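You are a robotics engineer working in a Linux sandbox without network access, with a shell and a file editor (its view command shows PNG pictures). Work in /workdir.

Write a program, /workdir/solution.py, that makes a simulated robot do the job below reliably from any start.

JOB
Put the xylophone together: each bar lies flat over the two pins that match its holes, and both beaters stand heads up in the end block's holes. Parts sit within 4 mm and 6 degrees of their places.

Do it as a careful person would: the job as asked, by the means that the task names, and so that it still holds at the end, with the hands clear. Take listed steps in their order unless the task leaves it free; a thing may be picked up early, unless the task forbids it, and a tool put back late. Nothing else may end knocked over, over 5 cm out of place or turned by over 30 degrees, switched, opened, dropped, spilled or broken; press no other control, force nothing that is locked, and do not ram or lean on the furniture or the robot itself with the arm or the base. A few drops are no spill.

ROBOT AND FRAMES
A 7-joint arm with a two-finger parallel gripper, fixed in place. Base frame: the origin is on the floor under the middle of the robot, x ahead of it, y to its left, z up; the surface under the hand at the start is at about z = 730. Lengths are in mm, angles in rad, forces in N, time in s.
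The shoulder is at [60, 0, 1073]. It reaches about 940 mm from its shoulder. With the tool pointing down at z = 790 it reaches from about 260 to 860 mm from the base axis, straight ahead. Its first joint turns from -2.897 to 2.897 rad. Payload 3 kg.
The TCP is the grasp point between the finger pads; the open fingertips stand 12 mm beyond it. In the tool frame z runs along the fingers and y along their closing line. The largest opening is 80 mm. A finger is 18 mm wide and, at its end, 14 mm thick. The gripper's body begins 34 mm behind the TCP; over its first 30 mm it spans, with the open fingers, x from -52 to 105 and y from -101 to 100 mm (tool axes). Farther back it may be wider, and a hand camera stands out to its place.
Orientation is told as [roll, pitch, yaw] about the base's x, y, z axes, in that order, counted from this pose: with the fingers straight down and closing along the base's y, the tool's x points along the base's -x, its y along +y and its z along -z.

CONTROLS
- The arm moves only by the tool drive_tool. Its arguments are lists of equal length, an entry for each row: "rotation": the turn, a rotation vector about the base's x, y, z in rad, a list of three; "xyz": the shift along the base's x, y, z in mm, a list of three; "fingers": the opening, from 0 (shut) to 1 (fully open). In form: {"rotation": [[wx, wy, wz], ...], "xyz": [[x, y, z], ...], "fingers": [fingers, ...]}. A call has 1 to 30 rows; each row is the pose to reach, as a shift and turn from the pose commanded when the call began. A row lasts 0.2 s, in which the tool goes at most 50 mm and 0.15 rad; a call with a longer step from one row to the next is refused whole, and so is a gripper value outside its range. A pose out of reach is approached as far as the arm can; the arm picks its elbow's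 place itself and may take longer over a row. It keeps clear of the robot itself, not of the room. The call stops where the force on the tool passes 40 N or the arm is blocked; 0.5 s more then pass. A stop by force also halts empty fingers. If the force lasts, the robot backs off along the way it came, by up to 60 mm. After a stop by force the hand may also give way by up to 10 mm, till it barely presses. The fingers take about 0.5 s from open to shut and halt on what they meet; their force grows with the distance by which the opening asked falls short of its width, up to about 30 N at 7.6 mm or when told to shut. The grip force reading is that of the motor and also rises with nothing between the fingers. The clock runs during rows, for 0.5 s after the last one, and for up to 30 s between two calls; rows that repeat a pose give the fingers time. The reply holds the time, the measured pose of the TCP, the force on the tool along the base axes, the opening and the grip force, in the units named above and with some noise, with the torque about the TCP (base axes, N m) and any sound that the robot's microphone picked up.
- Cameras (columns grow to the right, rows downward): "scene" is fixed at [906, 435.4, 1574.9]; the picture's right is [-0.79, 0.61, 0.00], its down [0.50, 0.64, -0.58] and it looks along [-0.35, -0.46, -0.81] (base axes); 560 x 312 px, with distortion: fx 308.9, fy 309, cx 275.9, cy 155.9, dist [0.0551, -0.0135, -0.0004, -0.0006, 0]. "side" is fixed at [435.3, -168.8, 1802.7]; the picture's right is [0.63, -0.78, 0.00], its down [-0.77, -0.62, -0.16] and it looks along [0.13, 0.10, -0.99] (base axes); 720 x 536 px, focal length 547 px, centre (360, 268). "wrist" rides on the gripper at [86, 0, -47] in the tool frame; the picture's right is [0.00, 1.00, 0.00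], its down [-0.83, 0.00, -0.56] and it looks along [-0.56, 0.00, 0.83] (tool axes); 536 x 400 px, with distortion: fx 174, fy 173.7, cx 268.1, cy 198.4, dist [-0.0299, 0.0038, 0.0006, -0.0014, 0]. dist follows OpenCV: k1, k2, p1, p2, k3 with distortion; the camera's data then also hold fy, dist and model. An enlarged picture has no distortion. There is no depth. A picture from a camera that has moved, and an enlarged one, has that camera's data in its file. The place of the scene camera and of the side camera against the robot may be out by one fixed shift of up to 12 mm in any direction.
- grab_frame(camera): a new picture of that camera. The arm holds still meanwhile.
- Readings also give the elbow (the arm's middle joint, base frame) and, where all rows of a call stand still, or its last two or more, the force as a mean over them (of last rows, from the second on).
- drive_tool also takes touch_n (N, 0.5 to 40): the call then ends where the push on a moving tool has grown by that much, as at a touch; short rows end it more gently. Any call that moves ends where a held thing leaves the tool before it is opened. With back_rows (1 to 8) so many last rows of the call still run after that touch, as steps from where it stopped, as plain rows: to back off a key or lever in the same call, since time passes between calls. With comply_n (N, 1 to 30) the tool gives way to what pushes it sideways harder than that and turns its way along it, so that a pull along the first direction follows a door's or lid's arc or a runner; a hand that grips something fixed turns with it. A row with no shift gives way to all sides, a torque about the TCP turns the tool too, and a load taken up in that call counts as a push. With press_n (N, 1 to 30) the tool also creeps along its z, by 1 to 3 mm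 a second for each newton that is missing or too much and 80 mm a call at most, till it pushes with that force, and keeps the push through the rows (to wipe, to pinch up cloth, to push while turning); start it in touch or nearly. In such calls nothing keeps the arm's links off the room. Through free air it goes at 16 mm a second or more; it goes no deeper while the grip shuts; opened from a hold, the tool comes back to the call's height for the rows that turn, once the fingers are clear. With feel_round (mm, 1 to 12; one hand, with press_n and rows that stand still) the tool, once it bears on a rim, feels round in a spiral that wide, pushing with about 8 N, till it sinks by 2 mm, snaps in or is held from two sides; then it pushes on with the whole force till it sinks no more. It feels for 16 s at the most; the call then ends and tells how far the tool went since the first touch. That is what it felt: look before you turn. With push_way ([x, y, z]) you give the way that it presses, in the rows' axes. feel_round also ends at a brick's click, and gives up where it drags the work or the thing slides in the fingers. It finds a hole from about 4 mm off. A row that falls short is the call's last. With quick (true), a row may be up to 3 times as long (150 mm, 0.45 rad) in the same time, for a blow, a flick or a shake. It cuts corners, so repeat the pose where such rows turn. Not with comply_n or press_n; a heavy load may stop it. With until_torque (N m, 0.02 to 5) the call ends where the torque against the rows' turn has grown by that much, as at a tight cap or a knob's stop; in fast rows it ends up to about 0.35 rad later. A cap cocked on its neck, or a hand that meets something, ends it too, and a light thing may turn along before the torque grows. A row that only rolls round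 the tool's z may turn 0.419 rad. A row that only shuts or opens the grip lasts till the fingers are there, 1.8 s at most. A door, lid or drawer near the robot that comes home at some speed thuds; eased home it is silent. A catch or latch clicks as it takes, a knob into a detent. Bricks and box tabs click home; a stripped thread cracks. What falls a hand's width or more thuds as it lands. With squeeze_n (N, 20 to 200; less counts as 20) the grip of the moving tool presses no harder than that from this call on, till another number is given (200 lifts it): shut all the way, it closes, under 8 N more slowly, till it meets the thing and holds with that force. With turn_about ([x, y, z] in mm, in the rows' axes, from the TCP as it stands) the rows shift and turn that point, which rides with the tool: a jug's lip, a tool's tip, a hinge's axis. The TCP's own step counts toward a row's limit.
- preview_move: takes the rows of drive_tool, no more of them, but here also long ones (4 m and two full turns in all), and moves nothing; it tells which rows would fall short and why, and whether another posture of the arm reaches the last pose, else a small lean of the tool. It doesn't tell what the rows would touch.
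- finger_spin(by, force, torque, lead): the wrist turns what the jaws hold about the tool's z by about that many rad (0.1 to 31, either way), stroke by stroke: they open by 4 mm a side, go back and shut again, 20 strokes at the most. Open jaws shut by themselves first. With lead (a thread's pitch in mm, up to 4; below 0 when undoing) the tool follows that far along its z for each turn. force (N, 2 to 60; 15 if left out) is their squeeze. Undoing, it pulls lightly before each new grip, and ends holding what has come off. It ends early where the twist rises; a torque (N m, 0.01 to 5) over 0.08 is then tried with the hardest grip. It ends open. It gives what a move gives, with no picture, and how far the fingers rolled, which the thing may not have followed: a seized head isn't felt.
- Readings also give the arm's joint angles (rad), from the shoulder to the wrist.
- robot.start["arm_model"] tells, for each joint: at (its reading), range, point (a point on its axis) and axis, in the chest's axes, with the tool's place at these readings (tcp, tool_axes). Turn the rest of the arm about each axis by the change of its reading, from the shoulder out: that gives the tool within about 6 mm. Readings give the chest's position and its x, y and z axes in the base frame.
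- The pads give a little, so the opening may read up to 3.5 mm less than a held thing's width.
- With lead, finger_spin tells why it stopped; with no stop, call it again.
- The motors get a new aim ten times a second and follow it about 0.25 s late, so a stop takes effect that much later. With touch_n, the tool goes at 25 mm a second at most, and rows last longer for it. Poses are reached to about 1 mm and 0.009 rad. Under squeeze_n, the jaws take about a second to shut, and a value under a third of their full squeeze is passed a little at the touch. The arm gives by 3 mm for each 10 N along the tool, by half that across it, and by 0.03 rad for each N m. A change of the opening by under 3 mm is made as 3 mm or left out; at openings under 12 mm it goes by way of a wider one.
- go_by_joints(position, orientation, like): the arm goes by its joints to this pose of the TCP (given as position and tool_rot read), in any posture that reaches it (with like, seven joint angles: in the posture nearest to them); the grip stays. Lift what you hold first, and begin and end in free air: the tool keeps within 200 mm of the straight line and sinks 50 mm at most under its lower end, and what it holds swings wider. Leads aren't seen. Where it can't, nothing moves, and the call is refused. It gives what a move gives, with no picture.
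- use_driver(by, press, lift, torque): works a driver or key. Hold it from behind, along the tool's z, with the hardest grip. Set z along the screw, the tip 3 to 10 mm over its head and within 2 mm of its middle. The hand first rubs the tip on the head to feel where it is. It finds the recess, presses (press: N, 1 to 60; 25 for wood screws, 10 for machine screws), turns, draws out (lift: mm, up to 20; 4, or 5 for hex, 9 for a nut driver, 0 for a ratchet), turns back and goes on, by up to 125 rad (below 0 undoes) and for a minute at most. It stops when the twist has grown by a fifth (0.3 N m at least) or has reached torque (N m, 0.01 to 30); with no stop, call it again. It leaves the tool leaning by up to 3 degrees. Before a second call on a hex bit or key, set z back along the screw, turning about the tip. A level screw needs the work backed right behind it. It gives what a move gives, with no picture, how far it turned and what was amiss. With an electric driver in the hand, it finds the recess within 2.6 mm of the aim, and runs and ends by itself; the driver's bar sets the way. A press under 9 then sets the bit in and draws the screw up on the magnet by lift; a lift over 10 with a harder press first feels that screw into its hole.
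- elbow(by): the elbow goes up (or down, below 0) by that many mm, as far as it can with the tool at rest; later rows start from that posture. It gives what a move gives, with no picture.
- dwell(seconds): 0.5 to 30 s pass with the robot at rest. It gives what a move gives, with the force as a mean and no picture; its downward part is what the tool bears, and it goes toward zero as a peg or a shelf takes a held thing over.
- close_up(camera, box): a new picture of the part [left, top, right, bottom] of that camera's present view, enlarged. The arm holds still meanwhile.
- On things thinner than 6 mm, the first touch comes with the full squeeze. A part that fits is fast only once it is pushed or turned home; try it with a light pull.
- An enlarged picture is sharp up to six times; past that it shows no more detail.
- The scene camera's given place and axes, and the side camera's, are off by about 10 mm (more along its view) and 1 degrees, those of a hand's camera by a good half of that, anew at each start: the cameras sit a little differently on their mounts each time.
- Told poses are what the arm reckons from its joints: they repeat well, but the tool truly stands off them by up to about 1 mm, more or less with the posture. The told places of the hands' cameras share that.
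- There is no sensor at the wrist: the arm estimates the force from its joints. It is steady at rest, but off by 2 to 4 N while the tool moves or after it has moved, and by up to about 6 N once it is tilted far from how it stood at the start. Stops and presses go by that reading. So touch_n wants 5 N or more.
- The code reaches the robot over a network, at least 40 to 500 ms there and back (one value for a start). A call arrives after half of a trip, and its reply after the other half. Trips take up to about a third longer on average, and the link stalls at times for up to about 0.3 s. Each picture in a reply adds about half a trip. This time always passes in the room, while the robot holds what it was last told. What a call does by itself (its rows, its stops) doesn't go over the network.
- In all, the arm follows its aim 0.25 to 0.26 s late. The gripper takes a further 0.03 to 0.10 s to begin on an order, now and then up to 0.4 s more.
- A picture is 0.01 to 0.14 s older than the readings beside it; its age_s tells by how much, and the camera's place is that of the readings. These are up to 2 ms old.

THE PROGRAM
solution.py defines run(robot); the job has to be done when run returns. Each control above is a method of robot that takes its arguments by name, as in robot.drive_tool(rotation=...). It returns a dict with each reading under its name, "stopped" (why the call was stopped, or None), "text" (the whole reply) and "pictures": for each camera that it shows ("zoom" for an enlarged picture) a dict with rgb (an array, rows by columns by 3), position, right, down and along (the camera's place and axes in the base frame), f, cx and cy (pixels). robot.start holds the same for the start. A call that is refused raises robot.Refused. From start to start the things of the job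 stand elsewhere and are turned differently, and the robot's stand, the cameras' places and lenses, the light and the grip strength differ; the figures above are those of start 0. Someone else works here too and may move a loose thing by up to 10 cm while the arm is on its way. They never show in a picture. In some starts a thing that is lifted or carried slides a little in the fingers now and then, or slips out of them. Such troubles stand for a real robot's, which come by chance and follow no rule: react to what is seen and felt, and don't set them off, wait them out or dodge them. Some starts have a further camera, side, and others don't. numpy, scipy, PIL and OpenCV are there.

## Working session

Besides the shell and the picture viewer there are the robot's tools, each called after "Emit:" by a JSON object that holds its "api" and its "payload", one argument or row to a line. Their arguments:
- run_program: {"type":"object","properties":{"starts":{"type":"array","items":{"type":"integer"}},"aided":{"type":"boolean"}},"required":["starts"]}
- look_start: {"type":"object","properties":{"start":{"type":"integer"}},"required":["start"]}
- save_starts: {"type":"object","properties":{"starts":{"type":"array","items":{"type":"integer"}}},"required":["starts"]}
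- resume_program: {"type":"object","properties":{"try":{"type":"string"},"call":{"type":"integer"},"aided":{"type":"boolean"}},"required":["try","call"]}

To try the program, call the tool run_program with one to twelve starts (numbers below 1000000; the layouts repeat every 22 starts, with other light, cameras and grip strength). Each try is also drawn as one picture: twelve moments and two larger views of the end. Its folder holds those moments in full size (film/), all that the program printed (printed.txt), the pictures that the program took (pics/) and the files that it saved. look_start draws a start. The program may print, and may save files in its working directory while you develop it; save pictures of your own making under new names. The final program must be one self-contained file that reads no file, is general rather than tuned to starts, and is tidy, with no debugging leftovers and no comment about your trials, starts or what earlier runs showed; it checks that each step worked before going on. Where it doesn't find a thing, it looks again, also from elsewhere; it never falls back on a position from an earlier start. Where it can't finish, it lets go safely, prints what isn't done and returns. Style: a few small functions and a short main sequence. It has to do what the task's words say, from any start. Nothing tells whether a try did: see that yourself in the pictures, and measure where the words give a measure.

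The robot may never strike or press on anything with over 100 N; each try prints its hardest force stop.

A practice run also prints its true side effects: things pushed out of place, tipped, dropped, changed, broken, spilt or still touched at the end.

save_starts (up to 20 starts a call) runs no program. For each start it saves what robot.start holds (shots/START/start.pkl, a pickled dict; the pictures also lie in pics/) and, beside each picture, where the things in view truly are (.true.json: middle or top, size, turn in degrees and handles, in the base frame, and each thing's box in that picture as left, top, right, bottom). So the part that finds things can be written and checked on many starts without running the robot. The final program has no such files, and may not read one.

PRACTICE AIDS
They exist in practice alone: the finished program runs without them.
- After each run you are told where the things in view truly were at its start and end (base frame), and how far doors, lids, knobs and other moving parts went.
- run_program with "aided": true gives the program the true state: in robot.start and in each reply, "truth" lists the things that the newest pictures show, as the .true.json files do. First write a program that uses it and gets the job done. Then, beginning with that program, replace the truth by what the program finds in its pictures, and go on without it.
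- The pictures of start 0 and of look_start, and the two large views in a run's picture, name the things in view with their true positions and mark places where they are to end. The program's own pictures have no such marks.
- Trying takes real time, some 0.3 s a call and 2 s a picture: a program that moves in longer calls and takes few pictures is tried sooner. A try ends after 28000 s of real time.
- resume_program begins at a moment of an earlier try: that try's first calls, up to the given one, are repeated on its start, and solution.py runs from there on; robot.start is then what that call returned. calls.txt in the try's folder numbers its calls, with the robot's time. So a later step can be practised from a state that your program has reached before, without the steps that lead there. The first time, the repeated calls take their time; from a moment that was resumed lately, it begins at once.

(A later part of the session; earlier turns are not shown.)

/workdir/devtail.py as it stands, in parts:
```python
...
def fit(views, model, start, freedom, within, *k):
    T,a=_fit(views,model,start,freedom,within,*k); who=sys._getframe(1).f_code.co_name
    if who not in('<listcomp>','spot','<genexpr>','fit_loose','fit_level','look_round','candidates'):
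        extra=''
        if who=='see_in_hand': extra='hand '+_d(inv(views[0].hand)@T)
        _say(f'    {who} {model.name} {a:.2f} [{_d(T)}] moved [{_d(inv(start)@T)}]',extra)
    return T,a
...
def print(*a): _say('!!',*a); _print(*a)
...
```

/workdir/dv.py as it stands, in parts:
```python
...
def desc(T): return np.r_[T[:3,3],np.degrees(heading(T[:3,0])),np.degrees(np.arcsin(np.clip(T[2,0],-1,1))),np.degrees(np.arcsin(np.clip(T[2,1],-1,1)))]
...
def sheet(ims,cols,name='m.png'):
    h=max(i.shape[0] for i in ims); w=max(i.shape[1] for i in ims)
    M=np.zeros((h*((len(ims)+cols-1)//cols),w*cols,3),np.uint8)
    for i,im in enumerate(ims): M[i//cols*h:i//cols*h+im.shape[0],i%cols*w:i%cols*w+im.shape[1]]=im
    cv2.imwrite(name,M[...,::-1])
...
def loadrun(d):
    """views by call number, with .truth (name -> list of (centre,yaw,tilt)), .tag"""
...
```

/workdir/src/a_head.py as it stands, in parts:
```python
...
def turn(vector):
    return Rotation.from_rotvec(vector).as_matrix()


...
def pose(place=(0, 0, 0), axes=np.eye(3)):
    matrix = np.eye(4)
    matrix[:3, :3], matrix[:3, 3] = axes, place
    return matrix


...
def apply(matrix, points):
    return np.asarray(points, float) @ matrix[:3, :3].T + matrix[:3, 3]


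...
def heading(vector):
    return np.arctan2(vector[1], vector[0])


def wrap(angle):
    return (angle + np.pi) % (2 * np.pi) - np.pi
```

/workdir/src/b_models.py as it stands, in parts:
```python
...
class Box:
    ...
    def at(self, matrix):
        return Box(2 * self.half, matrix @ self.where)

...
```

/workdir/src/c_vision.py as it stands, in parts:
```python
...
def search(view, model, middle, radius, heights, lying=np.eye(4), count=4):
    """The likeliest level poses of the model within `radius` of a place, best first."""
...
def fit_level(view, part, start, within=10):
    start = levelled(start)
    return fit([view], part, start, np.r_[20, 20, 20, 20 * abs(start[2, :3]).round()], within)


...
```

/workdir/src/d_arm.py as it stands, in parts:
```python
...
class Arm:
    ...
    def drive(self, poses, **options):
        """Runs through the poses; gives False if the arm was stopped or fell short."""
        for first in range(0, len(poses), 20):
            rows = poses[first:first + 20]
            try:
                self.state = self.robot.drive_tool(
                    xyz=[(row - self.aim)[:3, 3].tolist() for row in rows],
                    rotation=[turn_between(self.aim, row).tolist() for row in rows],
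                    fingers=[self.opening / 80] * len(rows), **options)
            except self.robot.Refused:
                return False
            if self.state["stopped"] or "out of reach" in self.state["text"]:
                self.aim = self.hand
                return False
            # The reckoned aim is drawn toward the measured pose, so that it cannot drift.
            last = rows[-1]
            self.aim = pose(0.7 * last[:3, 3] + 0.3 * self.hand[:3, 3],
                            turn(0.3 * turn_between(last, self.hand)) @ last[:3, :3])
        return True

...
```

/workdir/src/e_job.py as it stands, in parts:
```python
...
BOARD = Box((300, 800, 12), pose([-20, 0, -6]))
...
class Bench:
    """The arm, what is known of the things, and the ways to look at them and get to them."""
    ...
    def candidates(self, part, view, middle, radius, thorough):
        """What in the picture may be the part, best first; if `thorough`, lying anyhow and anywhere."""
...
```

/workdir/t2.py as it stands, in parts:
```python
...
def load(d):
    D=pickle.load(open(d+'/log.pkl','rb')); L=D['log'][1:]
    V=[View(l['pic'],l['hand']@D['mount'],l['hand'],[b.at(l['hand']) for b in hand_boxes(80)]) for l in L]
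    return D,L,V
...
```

```bash
cd /workdir && sed -n 33,72p runs/026_start50/trace.txt | sed -e 's/drive_tool //' | cut -c1-150; cat > t25.py <<'E'
from dv import *
V,tags,m,F=loadrun('runs/026_start50')
ks=[k for k,t in tags.items() if 'survey' in t or 'look_round' in t][:7]; print([(k,tags[k]) for k in ks])
sheet([np.uint8(V[k].raw) for k in ks[:6]],3)
E
python t25.py
```

```text
22 move<travel<face 17 t 71.3 [310.3, 671.0, 994.4] [2.5, -1.2, 0.0] w 80.1 q [1.1, 0.6, 0.2, 1.4, -0.1, 1.1, 0.5]  
23 look survey<get_bearings<<module> 161
24 look confirm<<genexpr><see_part 848
conf     loose pink bar 0.91 [316.8 690.2 754.5 135.0 0.0 0.0] from [316.5 689.3 755.0 134.8 0.0 0.0]
25 look confirm<<genexpr><see_part 553
conf     loose blue bar 1.00 [224.2 597.6 755.2 134.9 0.4 4.0] from [224.1 597.2 753.7 135.0 0.0 0.0]
26 look confirm<<genexpr><see_part 733
conf     loose yellow bar 1.00 [362.8 736.0 755.1 134.9 0.0 0.0] from [363.3 735.5 754.7 134.9 0.0 0.0]
27 look confirm<<genexpr><see_part 522
conf     loose red bar 0.99 [270.7 643.8 755.4 135.0 0.0 0.0] from [271.0 643.2 754.9 134.5 0.0 0.0]
28 move<travel<face 20 t 90.2 [719.2, 261.1, 994.0] [1.4, 0.0, 0.3] w 80.1 q [0.4, 0.6, 0.0, 1.4, -0.0, 1.1, -0.4]  
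29 look survey<get_bearings<<module> 161
30 look confirm<<genexpr><see_part 701
conf     loose purple bar 0.71 [687.0 228.0 753.8 134.8 0.0 0.0] from [687.0 228.3 751.7 134.7 0.0 0.0]
31 look confirm<<genexpr><see_part 803
conf     loose teal bar 0.97 [779.6 319.8 753.8 134.8 0.0 0.0] from [780.3 319.8 751.8 134.8 0.0 0.0]
32 look confirm<<genexpr><see_part 504
conf     loose green bar 0.94 [640.7 181.7 754.3 134.8 0.0 0.0] from [640.7 181.5 754.2 134.8 0.0 0.0]
33 look confirm<<genexpr><see_part 627
conf     loose orange bar 0.97 [733.1 273.6 754.5 134.8 0.0 0.0] from [733.3 273.0 754.2 134.8 0.0 0.0]
34 look confirm<<genexpr><see_part 758
conf     loose beater 0.75 [818.5 372.3 761.7 -45.2 0.0 0.0] from [821.2 375.8 759.2 -44.8 0.0 0.0]
35 look confirm<<genexpr><see_part 525
conf     loose beater 0.33 [587.6 351.4 840.0 -45.2 19.2 0.8] from [565.1 397.9 764.9 -39.9 0.0 0.0]
36 move<travel<face 20 t 106.6 [309.6, 671.7, 994.5] [2.2, -0.4, -0.6] w 80.1 q [1.0, 0.6, 0.2, 1.4, -0.1, 1.1, 0.5]  
37 look survey<get_bearings<<module> 161
38 move<travel<face 8 t 118.8 [408.5, 748.5, 898.4] [2.1, 1.6, 0.6] w 80.1 q [1.0, 1.0, 0.2, 1.0, -0.2, 0.9, 0.4]  
39 look look_round<<genexpr><see_part 340
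40 move<travel<face 16 t 127.9 [383.6, 742.3, 929.9] [1.0, 1.9, -0.3] w 80.1 q [1.2, 1.0, -0.0, 1.0, 0.0, 1.0, 1.7]  
41 look look_round<<genexpr><see_part 298
42 move<travel<face 20 t 133.1 [376.0, 751.6, 931.8] [0.6, 0.7, 1.7] w 80.1 q [1.0, 1.0, 0.3, 1.0, -0.3, 1.0, -0.3]  
43 move<travel<face 6 t 135.1 [373.1, 753.4, 931.8] [1.8, 0.5, 0.2] w 80.1 q [1.0, 1.0, 0.4, 1.0, -0.4, 1.0, -0.8]  
44 look look_round<<genexpr><see_part 336
    ROUND beater True 0.56 417.5 781.1 747.0 139.1 12.6 -1.0
45 move<travel<hover_over 8 t 144.1 [316.4, 690.2, 828.8] [3.3, -0.5, 1.3] w 43.0 q [0.9, 0.9, 0.4, 1.4, -0.4, 0.9, -0.9]  
46 look confirm<hover_over<pick_up 387
conf     loose pink bar 0.94 [315.6 691.0 755.1 134.9 0.0 0.0] from [316.8 690.2 754.5 135.0 0.0 0.0]
47 move<pick_up<fit_part 3 t 146.1 [315.6, 690.7, 788.3] [1.1, 0.4, -1.4] w 43.0 q [0.9, 1.0, 0.4, 1.3, -0.4, 0.9, -0.9]  
    GRASP -0.0 0.0 9.4 180.0 0.0 0.0 lean [0.0, 0.0, -1.0] open 43
48 feel_to<take_hold<take_hold 7 t 148.3 [315.9, 691.2, 764.4] [2.1, -0.1, 2.5] w 43.0 q [0.9, 1.1, 0.4, 1.3, -0.4, 0.9, -0.9]  
[(23, 'survey<get_bearings<<module>'), (29, 'survey<get_bearings<<module>'), (37, 'survey<get_bearings<<module>'), (39, 'look_round<<genexpr><see_part'), (41, 'look_round<<genexpr><see_part'), (44, 'look_round<<genexpr><see_part'), (184, 'survey<find_again<fit_part')]
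```

View /workdir/m.png

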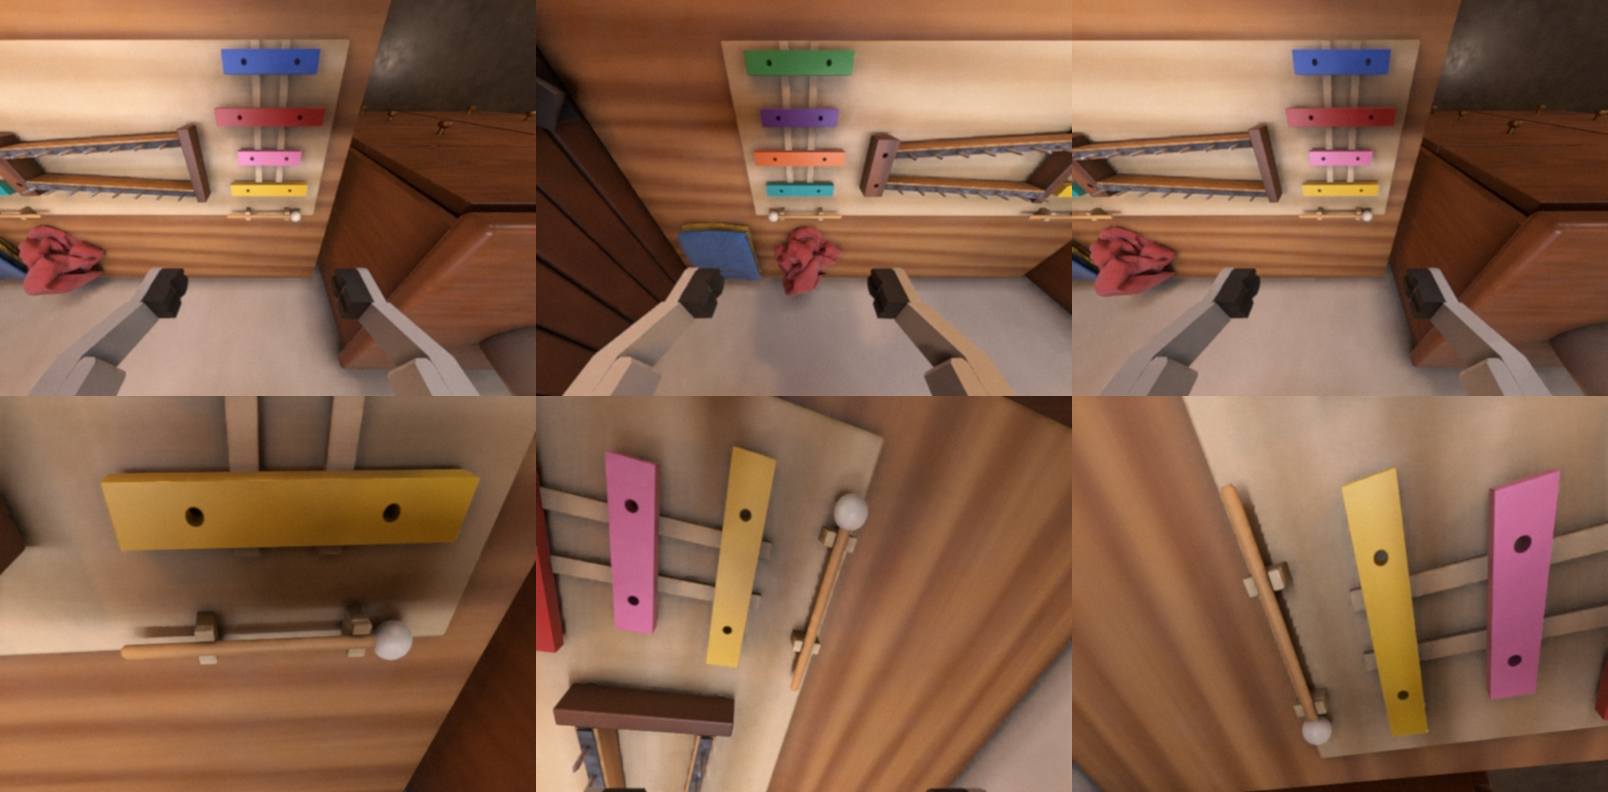

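```bash
cd /workdir && cat > t25.py <<'E'
from dv import *
class R: start=pickle.load(open('shots/0/start.pkl','rb'))
V,tags,m,F=loadrun('runs/026_start50')
b=Bench(R); b.frame.where=F; b.board=BOARD.at(F); p=b.beaters[0]
true=F@pose([116,285,21],turn(np.pi/2*Z)); print(desc(true))
ims=[]
for k,th,mid,rad in((23,False,apply(F,[0,290,15]),210),(37,True,apply(F,[0,290,15]),210),(39,True,true[:3,3],100),(41,True,true[:3,3],100),(44,True,true[:3,3],100)):
    t=time.time(); c=b.candidates(p,V[k],mid,rad,th); print(k,round(time.time()-t,1),'true fit',*[(desc(w),round(s,2)) for w,s in [fit([V[k]],p,true,p.loose,2.5)]])
    for w,s in c[:4]: print('    ',desc(w),round(s,2))
    if not th:
        for g in search(V[k],p,mid,rad,[F[2,3]+15],count=8): print('  g',desc(g),*[(desc(w),round(s,2)) for w,s in [fit_level(V[k],p,g)]])
w,s=fit([V[39],V[41],V[44]],p,true,p.loose,2.5); print(desc(w),s)
E
python t25.py
```

```text
[416.39 776.36 761.4  134.9    0.     0.  ]
23 2.0 true fit (array([375.78, 749.43, 815.08, 105.71, -29.47,  -6.82]), 0.42)
     [397.71 764.64 756.37 113.02   0.     0.  ] 0.29
     [416.78 784.51 740.3  124.67   0.     0.  ] 0.28
     [430.2  797.71 737.13 138.14   0.     0.  ] 0.12
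  g [423.7  786.52 755.4  138.     0.     0.  ] (array([430.2 , 797.71, 737.13, 138.14,   0.  ,   0.  ]), 0.12)
  g [443.2  519.52 755.4  138.     0.     0.  ] (array([383.13, 535.57, 878.26, 138.4 ,   0.  ,   0.  ]), 0.21)
  g [410.2  774.52 755.4  124.     0.     0.  ] (array([416.78, 784.51, 740.3 , 124.67,   0.  ,   0.  ]), 0.28)
  g [395.2  767.02 755.4  110.     0.     0.  ] (array([397.71, 764.64, 756.37, 113.02,   0.  ,   0.  ]), 0.29)
  g [309.7  801.52 755.4   26.     0.     0.  ] (array([318.57, 809.25, 738.43,  28.92,   0.  ,   0.  ]), 0.14)
  g [303.7  824.02 755.4    6.     0.     0.  ] (array([298.36, 816.83, 764.02,   6.06,   0.  ,   0.  ]), 0.19)
  g [434.2  801.52 755.4  154.     0.     0.  ] (array([437.94, 807.92, 740.28, 151.17,   0.  ,   0.  ]), 0.25)
  g [440.2  818.02 755.4  168.     0.     0.  ] (array([445.76, 830.45, 739.89, 170.88,   0.  ,   0.  ]), 0.18)
37 8.8 true fit (array([413.17, 776.44, 762.9 , 129.87,  -5.94,  -0.26]), 0.67)
     [412.84 776.36 763.23 129.42  -6.45  -0.26] 0.67
     [423.75 791.23 742.4  134.71   0.     0.  ] 0.64
     [413.   786.63 754.96 122.76 -13.45  -1.29] 0.62
     [388.88 789.31 782.17 103.09 -37.92  -9.7 ] 0.27
39 4.4 true fit (array([415.12, 776.41, 761.96, 134.64,  -0.33,  -0.  ]), 0.71)
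     [401.97 780.82 766.41 119.23 -14.39  -1.32] 0.55
     [388.64 768.61 793.   110.88 -27.49  -4.63] 0.48
     [413.1  787.63 747.13 129.     0.     0.  ] 0.44
     [411.16 773.31 761.01 130.08   0.     0.  ] 0.39
41 4.3 true fit (array([416.06, 776.61, 758.92, 134.21,  -1.28,  -0.01]), 0.87)
     [416.07 776.61 758.89 134.2   -1.3    0.  ] 0.87
     [405.45 770.16 774.85 124.48 -12.81  -0.17] 0.29
     [367.94 772.51 804.81  90.71 -39.99  -4.85] 0.12
     [384.64 758.8  759.9  104.45   0.     0.  ] 0.07
44 4.2 true fit (array([412.82, 773.8 , 770.99, 132.27,  -6.85,  -0.16]), 0.85)
     [415.5  775.71 762.79 135.03   0.     0.  ] 0.85
     [410.88 775.44 771.54 131.18  -9.52  -0.56] 0.85
     [407.6  769.83 781.84 127.36 -14.61  -0.58] 0.45
[415.21 776.19 762.07 134.84  -0.05  -0.  ] 0.7727272727272727
```

```bash
cd /workdir && for d in runs/02[1-6]_*; do n=$(grep -n -m1 GRASP $d/trace.txt | cut -d: -f1); echo $d $(head -${n:-0} $d/trace.txt | grep -E 'ROUND|loose beater' | sed -E 's/conf +loose beater ([0-9.]+) \[\S+ \S+ (\S+).*/\1@\2/' | tr '\n' ' '); done; cat > t26.py <<'E'
from dv import *
from multiprocessing import Pool
class R: start=pickle.load(open('shots/0/start.pkl','rb'))
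def one(d):
    V,tags,m,F=loadrun(d); out=[]
    if F is None: return d,[]
    b=Bench(R); b.frame.where=F; b.board=BOARD.at(F); p=b.beaters[0]
    ks=[k for k,t in tags.items() if t.startswith('survey<get_b')][:2]
    for k,s in zip(ks,(1,-1)):
        true=F@pose([116,s*285,21],turn(s*np.pi/2*Z))
        c=b.candidates(p,V[k],apply(F,[0,s*290,15]),210,False)
        rk=[(i,round(sc,2),round(norm((w-true)[:3,3])),round(np.degrees(wrap(heading(w[:3,0])-heading(true[:3,0]))))) for i,(w,sc) in enumerate(c) if norm((w-true)[:3,3])<45][:1]
        out.append(rk)
    return d,out
if __name__=='__main__':
    with Pool(6) as P:
        for d,o in P.map(one,sorted(glob.glob('runs/02[1-6]_*'))):
            if o: print(d,o)
E
nproc; OMP_NUM_THREADS=1 python t26.py 2>&1 | sed 's/np.float64//g'
```

```text
runs/021_start10
runs/021_start11
runs/021_start12
runs/021_start13
runs/021_start4
runs/021_start6
runs/022_start10 0.77@762.7 0.79@762.6 0.83@762.9 0.27@869.8 0.81@762.6
runs/022_start11 0.81@762.9 0.79@763.1 0.79@763.3
runs/022_start12 0.79@762.2 0.79@762.2 0.79@761.8
runs/022_start6 0.81@762.6 0.79@762.4 0.81@762.2 0.79@762.3
runs/023_start14 0.79@762.9 0.38@799.7 0.85@762.9
runs/023_start16 0.79@762.4 0.15@870.8 0.49@801.3 0.75@763.1
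runs/023_start21 0.79@762.8 0.41@800.5 0.79@762.7
runs/023_start7 0.81@762.1 0.39@796.5 0.39@798.7 0.75@761.9
runs/024_start16
runs/025_start14 0.77@762.6 0.81@762.3
runs/025_start16 0.79@763.0 0.36@800.9 0.75@763.6
runs/026_start119 0.71@761.9 0.75@762.3
runs/026_start37 0.77@763.4 0.47@804.9 0.75@763.6
runs/026_start39 0.81@763.5 0.77@763.2
runs/026_start40 0.79@763.3 0.12@871.5 0.46@802.4 0.77@762.8
runs/026_start41 0.81@761.8 0.75@761.7
runs/026_start42 0.79@762.7 0.25@869.1 0.79@762.8
runs/026_start50 0.75@761.7 0.33@840.0 ROUND beater True 0.56 417.5 781.1 747.0 139.1 12.6 -1.0
runs/026_start73 0.83@762.7 0.83@762.7 0.40@797.8 0.79@762.4
2
runs/021_start10 [[(0, 0.48, 1, 0)], [(0, 0.42, 4, 0)]]
runs/021_start11 [[(0, 0.52, 1, 0)], [(0, 0.48, 5, -1)]]
runs/021_start12 [[(0, 0.54, 2, 0)], [(0, 0.48, 4, 0)]]
runs/021_start13 [[(0, 0.64, 1, 0)], [(0, 0.44, 4, 2)]]
runs/021_start4 [[(0, 0.81, 45, 0)], [(0, 0.52, 4, 1)]]
runs/021_start6 [[(0, 0.62, 1, 0)], [(0, 0.48, 6, -2)]]
runs/022_start10 [[(0, 0.54, 8, 1)], [(0, 0.48, 5, 0)]]
runs/022_start11 [[(0, 0.58, 2, 0)], [(0, 0.54, 4, 0)]]
runs/022_start12 [[(0, 0.52, 1, 0)], [(0, 0.46, 2, 0)]]
runs/022_start6 [[(0, 0.84, 29, 1)], [(0, 0.5, 4, 0)]]
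runs/023_start14 [[(0, 0.46, 1, 0)], [(0, 0.48, 5, 0)]]
runs/023_start16 [[(0, 0.63, 1, 0)], [(0, 0.52, 5, 0)]]
runs/023_start21 [[(0, 0.63, 2, 0)], [(0, 0.46, 7, 0)]]
runs/023_start7 [[(0, 0.5, 1, 0)], [(0, 0.48, 45, 11)]]
runs/025_start14 [[(0, 0.58, 1, 0)], [(0, 0.46, 5, 0)]]
runs/025_start16 [[(0, 0.55, 0, 0)], [(0, 0.5, 7, 1)]]
runs/026_start119 [[(0, 0.48, 3, -1)], [(0, 0.46, 6, 1)]]
runs/026_start37 [[(0, 0.58, 3, 0)], [(0, 0.42, 14, 0)]]
runs/026_start39 [[(0, 0.58, 5, 0)], [(0, 0.5, 5, 0)]]
runs/026_start40 [[(0, 0.52, 1, 0)], [(0, 0.5, 5, 0)]]
runs/026_start41 [[(0, 0.6, 1, 0)], [(0, 0.54, 5, 0)]]
runs/026_start42 [[(0, 0.48, 1, -2)], [(0, 0.46, 5, 1)]]
runs/026_start50 [[(0, 0.29, 23, -22)], [(0, 0.44, 5, 0)]]
runs/026_start73 [[(0, 0.89, 34, 0)], [(0, 0.48, 8, -1)]]
```

```bash
cd /workdir && for k in 'loose beater' 'ROUND beater (True|False)' 'see_in_hand beater' 'see_in_seat beater' 'loose [a-z]+ bar' 'ROUND [a-z]+ bar (True|False)' 'see_in_hand [a-z]+ bar' 'see_in_seat [a-z]+ bar' 'see_frame frame' 'look hole' 'spot frame'; do echo "$k: $(cat runs/02[1-6]_*/trace.txt | grep -v -E '^look' | grep -o -E "$k [0-9.]+" | awk '{b=int($NF*20)/20; h[b]++} END{for(k in h) printf "%.2f:%d\n",k,h[k]}' | sort | tr '\n' ' ')"; done; grep -h -E 'loose [a-z]+ bar 0.[0-7]' runs/02[1-6]_*/trace.txt | cut -c1-130 | head -20
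```

```text
loose beater: 0.10:2 0.15:10 0.20:7 0.25:12 0.30:9 0.35:11 0.40:35 0.45:22 0.50:25 0.55:27 0.60:11 0.65:22 0.70:18 0.75:58 0.80:54 0.85:29 0.90:37 0.95:24 
ROUND beater (True|False): 0.55:1 0.65:2 0.70:3 0.75:4 0.80:4 0.85:12 0.90:1 
see_in_hand beater: 0.30:2 0.35:5 0.40:17 0.45:14 0.50:9 0.55:5 0.60:7 0.65:5 0.70:11 0.75:17 0.80:13 0.85:29 0.90:53 0.95:43 1.00:4 
see_in_seat beater: 0.00:10 0.20:1 0.25:2 0.35:3 0.40:2 0.45:1 0.50:4 0.55:1 0.60:3 0.65:2 0.70:2 0.75:8 0.80:6 0.85:5 0.90:27 0.95:69 1.00:17 
loose [a-z]+ bar: 0.00:20 0.05:1 0.30:1 0.35:2 0.40:36 0.45:74 0.50:72 0.55:87 0.60:95 0.65:52 0.70:89 0.75:88 0.80:69 0.85:51 0.90:132 0.95:330 1.00:212 
ROUND [a-z]+ bar (True|False): 0.50:1 0.55:2 0.60:2 0.65:3 0.70:1 0.75:2 0.80:4 0.85:6 0.90:17 0.95:70 1.00:12 
see_in_hand [a-z]+ bar: 0.75:7 0.80:1 0.85:3 0.90:36 0.95:249 1.00:79 
see_in_seat [a-z]+ bar: 0.00:20 0.10:2 0.15:4 0.20:6 0.25:3 0.30:2 0.35:1 0.45:1 0.50:7 0.55:1 0.60:3 0.65:5 0.70:3 0.75:8 0.80:15 0.85:44 0.90:107 0.95:323 1.00:36 
see_frame frame: 0.20:1 0.35:1 0.40:10 0.45:45 0.50:40 0.55:30 0.60:94 0.65:98 0.70:63 0.75:26 0.80:93 0.85:183 0.90:105 0.95:6 
look hole: 0.00:17 0.55:1 0.85:2 0.90:1 0.95:3 1.00:88 
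spot frame: 0.50:1 0.55:7 0.60:78 0.65:24 0.70:2 0.75:25 0.80:42 0.85:48 0.90:86 0.95:6 
conf     loose purple bar 0.75 [597.0 -275.1 754.7 90.1 0.0 0.0] from [597.1 -275.5 752.3 90.3 0.0 0.0]
see_     loose orange bar 0.57 [678.5 -197.9 752.9 155.0 2.5 24.8] from [677.4 -199.5 738.9 156.0 0.0 0.0]
see_     loose orange bar 0.52 [611.2 -171.4 741.4 161.7 -22.8 16.0] from [612.9 -163.5 772.9 156.0 0.0 0.0]
see_     loose orange bar 0.73 [640.2 -164.5 826.8 156.8 -6.5 83.4] from [641.4 -186.0 755.9 156.0 0.0 90.0]
see_     loose orange bar 0.67 [596.2 -143.2 832.0 154.4 5.1 84.9] from [629.4 -175.5 772.9 156.0 0.0 90.0]
see_     loose orange bar 0.77 [642.6 -171.7 800.2 155.0 2.5 82.8] from [644.4 -169.5 790.9 156.0 0.0 90.0]
see_     loose red bar 0.71 [633.7 255.3 726.2 57.0 4.1 -10.8] from [616.6 241.5 738.9 57.0 0.0 0.0]
see_     loose red bar 0.78 [614.7 271.0 804.8 55.8 -0.0 90.0] from [619.6 265.5 755.9 54.0 0.0 90.0]
conf     loose red bar 0.53 [626.0 253.7 744.9 54.4 2.7 -28.5] from [625.7 262.9 755.9 55.7 0.0 0.0]
see_     loose red bar 0.55 [620.0 215.9 709.2 54.8 3.1 -6.3] from [618.2 237.4 738.9 54.0 0.0 0.0]
see_     loose red bar 0.60 [598.7 217.2 757.5 54.5 2.3 81.1] from [595.7 216.4 738.9 54.0 0.0 90.0]
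see_     loose red bar 0.58 [585.5 251.8 841.8 49.7 -12.1 72.2] from [586.7 241.9 810.9 54.0 0.0 90.0]
see_     loose red bar 0.68 [558.5 208.3 831.1 54.9 3.4 79.2] from [565.7 211.9 810.9 54.0 0.0 90.0]
see_     loose orange bar 0.62 [658.4 -203.4 813.5 157.2 9.5 -73.7] from [676.9 -197.7 738.9 156.0 0.0 0.0]
see_     loose orange bar 0.57 [506.4 -238.4 814.1 100.6 -66.9 22.7] from [505.9 -248.7 810.9 90.0 0.0 90.0]
see_     loose orange bar 0.64 [649.4 -184.2 740.4 155.0 -2.8 2.4] from [649.5 -184.4 738.9 156.0 0.0 0.0]
see_     loose orange bar 0.54 [669.4 -199.6 770.2 157.4 9.2 -6.8] from [678.0 -196.4 738.9 156.0 0.0 0.0]
see_     loose orange bar 0.77 [644.8 -184.5 750.7 155.6 0.0 0.0] from [615.0 -179.9 790.9 156.0 0.0 0.0]
conf     loose orange bar 0.73 [647.9 -184.0 745.6 155.5 0.0 0.0] from [644.4 -184.9 752.3 155.8 1.7 8.2]
conf     loose purple bar 0.78 [597.5 -373.5 755.7 89.8 0.0 0.0] from [597.7 -373.7 753.9 89.7 0.0 0.0]
```

```bash
cd /workdir && grep -E '^conf +loose beater 0.[4-6]' runs/02[2-6]_*/trace.txt | sed 's/runs.//; s/trace.txt:conf *loose//' | cut -c1-125; grep -E 'see_in_hand beater 0.[3-6]' runs/02[2-6]_*/trace.txt | sed 's/runs.//; s/trace.txt: *see_in_hand//' | cut -c1-150 | head -20; echo; grep -E 'see_frame frame 0.[0-7]' runs/02[56]_*/trace.txt | sed 's/runs.//; s/trace.txt: *see_frame//' | cut -c1-120 | head -40
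```

```text
022_start10/ beater 0.56 [625.9 -281.7 803.2 -10.3 -38.8 -2.8] from [625.4 -283.0 799.7 -9.2 -35.5 -2.4]
022_start10/ beater 0.56 [526.1 -235.8 767.2 72.3 -35.4 -4.8] from [550.6 -227.6 712.8 79.1 -24.9 -2.2]
022_start10/ beater 0.42 [484.8 -144.3 949.6 57.9 -25.6 -3.4] from [513.2 -114.7 910.1 61.5 -20.9 -2.3]
022_start10/ beater 0.48 [656.1 -107.6 807.5 -147.5 26.5 -3.5] from [641.6 -115.7 814.9 -141.6 30.2 -5.8]
022_start10/ beater 0.48 [485.2 -159.8 944.7 -93.0 21.6 3.1] from [511.8 -136.8 910.1 -82.3 10.4 0.4]
022_start10/ beater 0.42 [575.7 -178.0 987.9 80.8 -17.2 -1.6] from [596.0 -116.6 943.8 92.3 -32.1 -20.4]
022_start10/ beater 0.42 [572.3 258.1 973.4 -69.9 -47.5 40.9] from [664.0 136.8 841.4 169.5 18.4 2.9]
022_start12/ beater 0.43 [720.8 -271.5 791.1 -59.0 -38.4 7.5] from [745.4 -251.3 746.2 -82.5 -7.2 0.2]
022_start12/ beater 0.43 [750.6 -250.3 733.3 -92.9 14.4 0.8] from [758.9 -247.2 714.4 -84.4 -4.4 0.1]
022_start12/ beater 0.46 [756.3 -251.5 729.9 -96.4 16.0 1.2] from [768.5 -256.1 712.6 -80.5 -7.7 0.1]
022_start12/ beater 0.42 [594.0 -30.6 925.5 -63.0 -54.7 1.7] from [596.9 -35.4 901.6 -63.2 -50.0 1.8]
023_start16/ beater 0.49 [754.2 234.6 801.3 45.3 -35.7 -9.2] from [795.0 209.8 745.6 79.7 0.0 0.0]
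023_start21/ beater 0.41 [704.7 134.7 800.5 45.5 -35.7 -8.8] from [749.4 112.0 738.3 78.4 0.0 0.0]
026_start37/ beater 0.47 [704.0 238.2 804.9 41.4 -37.8 -10.6] from [761.8 215.1 727.5 77.4 0.0 0.0]
026_start40/ beater 0.46 [754.1 338.8 802.4 41.7 -37.6 -10.3] from [796.9 311.7 741.9 77.8 0.0 0.0]
026_start73/ beater 0.40 [369.7 769.2 797.8 93.0 -32.6 -6.3] from [406.1 778.9 744.1 117.6 0.0 0.0]
022_start10/ beater 0.44 [679.8 -225.3 821.5 -90.9 -9.5 0.3] moved [0.0 -0.1 -0.1 -0.1 -0.2 -0.0] hand -14.4 -0.1 0.9 -0.1 -0.2 -0.0
022_start10/ beater 0.48 [679.8 -225.3 821.5 -91.0 -9.5 0.3] moved [0.2 -0.1 -3.9 -0.0 2.7 0.0] hand -14.4 -0.1 0.8 -0.0 -0.2 -0.0
022_start10/ beater 0.44 [679.8 -225.3 821.5 -90.9 -9.5 0.3] moved [0.0 -0.1 -0.1 -0.1 -0.2 -0.0] hand -14.4 -0.1 0.9 -0.1 -0.2 -0.0
022_start10/ beater 0.50 [680.0 -225.1 815.7 -91.2 -4.2 0.3] moved [0.9 -0.4 -1.8 0.2 0.3 -0.0] hand -13.6 -0.4 6.6 0.2 -5.5 0.0
022_start10/ beater 0.54 [680.3 -196.2 828.6 -90.5 -3.0 0.3] moved [-6.4 -0.2 0.6 -0.4 1.9 0.0] hand -44.3 -0.2 -1.3 -0.4 -6.7 -0.1
022_start10/ beater 0.48 [679.9 -226.2 826.9 -91.0 -14.4 0.3] moved [0.2 -0.3 1.8 -0.0 -1.0 -0.0] hand -14.4 -0.3 -4.6 -0.0 4.7 0.0
022_start10/ beater 0.44 [679.8 -225.3 821.5 -90.9 -9.5 0.3] moved [0.2 -0.1 3.6 -0.1 -3.1 -0.0] hand -14.4 -0.1 0.9 -0.1 -0.2 0.0
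022_start10/ beater 0.68 [705.1 -137.0 833.8 45.2 88.4 -0.3] moved [0.6 -0.2 0.8 0.2 1.4 -0.0] hand -14.4 -0.2 0.8 0.2 1.4 -0.0
022_start12/ beater 0.56 [746.6 -248.1 802.1 -90.0 -0.3 0.3] moved [0.3 -0.1 0.1 0.1 0.3 -0.0] hand -30.1 -0.1 1.1 0.1 0.3 -0.0
022_start12/ beater 0.56 [746.6 -248.1 802.1 -90.0 -0.3 0.3] moved [0.3 -0.1 0.1 0.1 0.3 -0.0] hand -30.1 -0.1 1.1 0.1 0.3 -0.0
022_start12/ beater 0.50 [746.7 -249.0 811.4 -89.9 -8.1 0.3] moved [1.3 -0.1 2.6 0.0 -3.4 0.0] hand -29.2 -0.1 -8.2 0.0 8.1 -0.0
022_start12/ beater 0.58 [746.6 -248.2 802.0 -90.0 -0.3 0.3] moved [0.5 -0.1 -4.3 0.1 3.1 -0.0] hand -30.0 -0.1 1.2 0.1 0.3 0.0
022_start12/ beater 0.50 [746.7 -248.8 810.1 -89.9 -7.0 0.3] moved [0.8 -0.1 -2.0 0.0 1.2 -0.0] hand -29.4 -0.1 -6.9 0.0 7.0 -0.0
022_start12/ beater 0.40 [746.4 -248.6 792.0 -89.8 8.0 0.3] moved [0.4 0.1 -0.2 -0.0 0.6 0.0] hand -29.6 0.1 11.2 -0.0 -8.0 -0.0
022_start12/ beater 0.31 [746.7 -226.2 803.6 -89.8 4.8 0.3] moved [-1.6 -0.2 -3.3 -0.0 3.8 0.0] hand -51.9 -0.2 -0.4 -0.0 -4.8 -0.0
022_start6/ beater 0.40 [707.7 319.2 822.0 -44.8 -9.8 0.1] moved [1.2 0.0 -1.0 -0.1 -0.1 -0.0] hand -13.2 0.0 -0.0 -0.1 -0.1 -0.0
022_start6/ beater 0.42 [699.9 326.8 829.8 -44.9 -0.2 0.1] moved [1.3 0.2 -3.4 -0.0 1.7 0.0] hand -25.3 0.2 -5.8 -0.0 -9.7 -0.0
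022_start6/ beater 0.44 [694.7 331.9 827.6 -44.9 -2.2 0.1] moved [-1.5 0.2 -3.7 -0.0 3.8 0.0] hand -32.1 0.2 -2.5 -0.0 -7.7 -0.0
022_start6/ beater 0.44 [694.8 331.8 829.5 -44.9 -3.8 0.1] moved [-2.0 0.2 -1.8 -0.0 2.5 0.0] hand -32.3 0.2 -4.3 -0.0 -6.1 -0.0
022_start6/ beater 0.56 [687.6 339.0 830.8 -44.9 -2.7 0.1] moved [-4.3 0.2 -1.6 -0.0 1.4 0.0] hand -42.5 0.2 -3.8 -0.0 -7.2 -0.0

026_start119/ frame 0.71 [535.6 491.7 740.9 44.9 0.0 0.0] moved [-0.4 -0.8 0.0 0.1 0.0 0.0] 
026_start119/ frame 0.79 [534.9 491.8 740.9 44.9 0.0 0.0] moved [-0.4 0.5 0.0 0.0 0.0 0.0] 
026_start119/ frame 0.78 [535.4 492.2 740.9 45.1 0.0 0.0] moved [0.6 0.0 0.0 0.1 0.0 0.0] 
026_start119/ frame 0.64 [534.5 492.7 740.9 45.0 0.0 0.0] moved [-0.3 0.9 0.0 -0.1 0.0 0.0] 
026_start37/ frame 0.77 [627.7 -81.4 741.4 -0.1 0.0 0.0] moved [-0.4 -0.6 0.0 0.0 0.0 0.0] 
026_start37/ frame 0.64 [628.2 -82.0 741.4 -0.0 0.0 0.0] moved [0.0 -0.8 0.0 0.3 0.0 0.0] 
026_start37/ frame 0.70 [628.6 -82.5 741.4 -0.2 0.0 0.0] moved [0.5 -1.3 0.0 0.1 0.0 0.0] 
026_start37/ frame 0.70 [628.2 -81.7 741.4 -0.1 0.0 0.0] moved [-0.5 0.8 0.0 0.1 0.0 0.0] 
026_start39/ frame 0.79 [677.7 -29.7 741.6 0.1 0.0 0.0] moved [0.1 -0.2 0.0 -0.1 0.0 0.0] 
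026_start50/ frame 0.21 [538.1 495.5 740.4 43.4 0.0 0.0] moved [3.7 -0.2 0.0 -1.5 0.0 0.0] 
026_start50/ frame 0.77 [556.1 478.6 740.4 43.2 0.0 0.0] moved [-0.2 0.4 0.0 -0.1 0.0 0.0] 
026_start50/ frame 0.72 [555.7 479.0 740.4 43.2 0.0 0.0] moved [-0.4 0.9 0.0 -0.0 0.0 0.0] 
```

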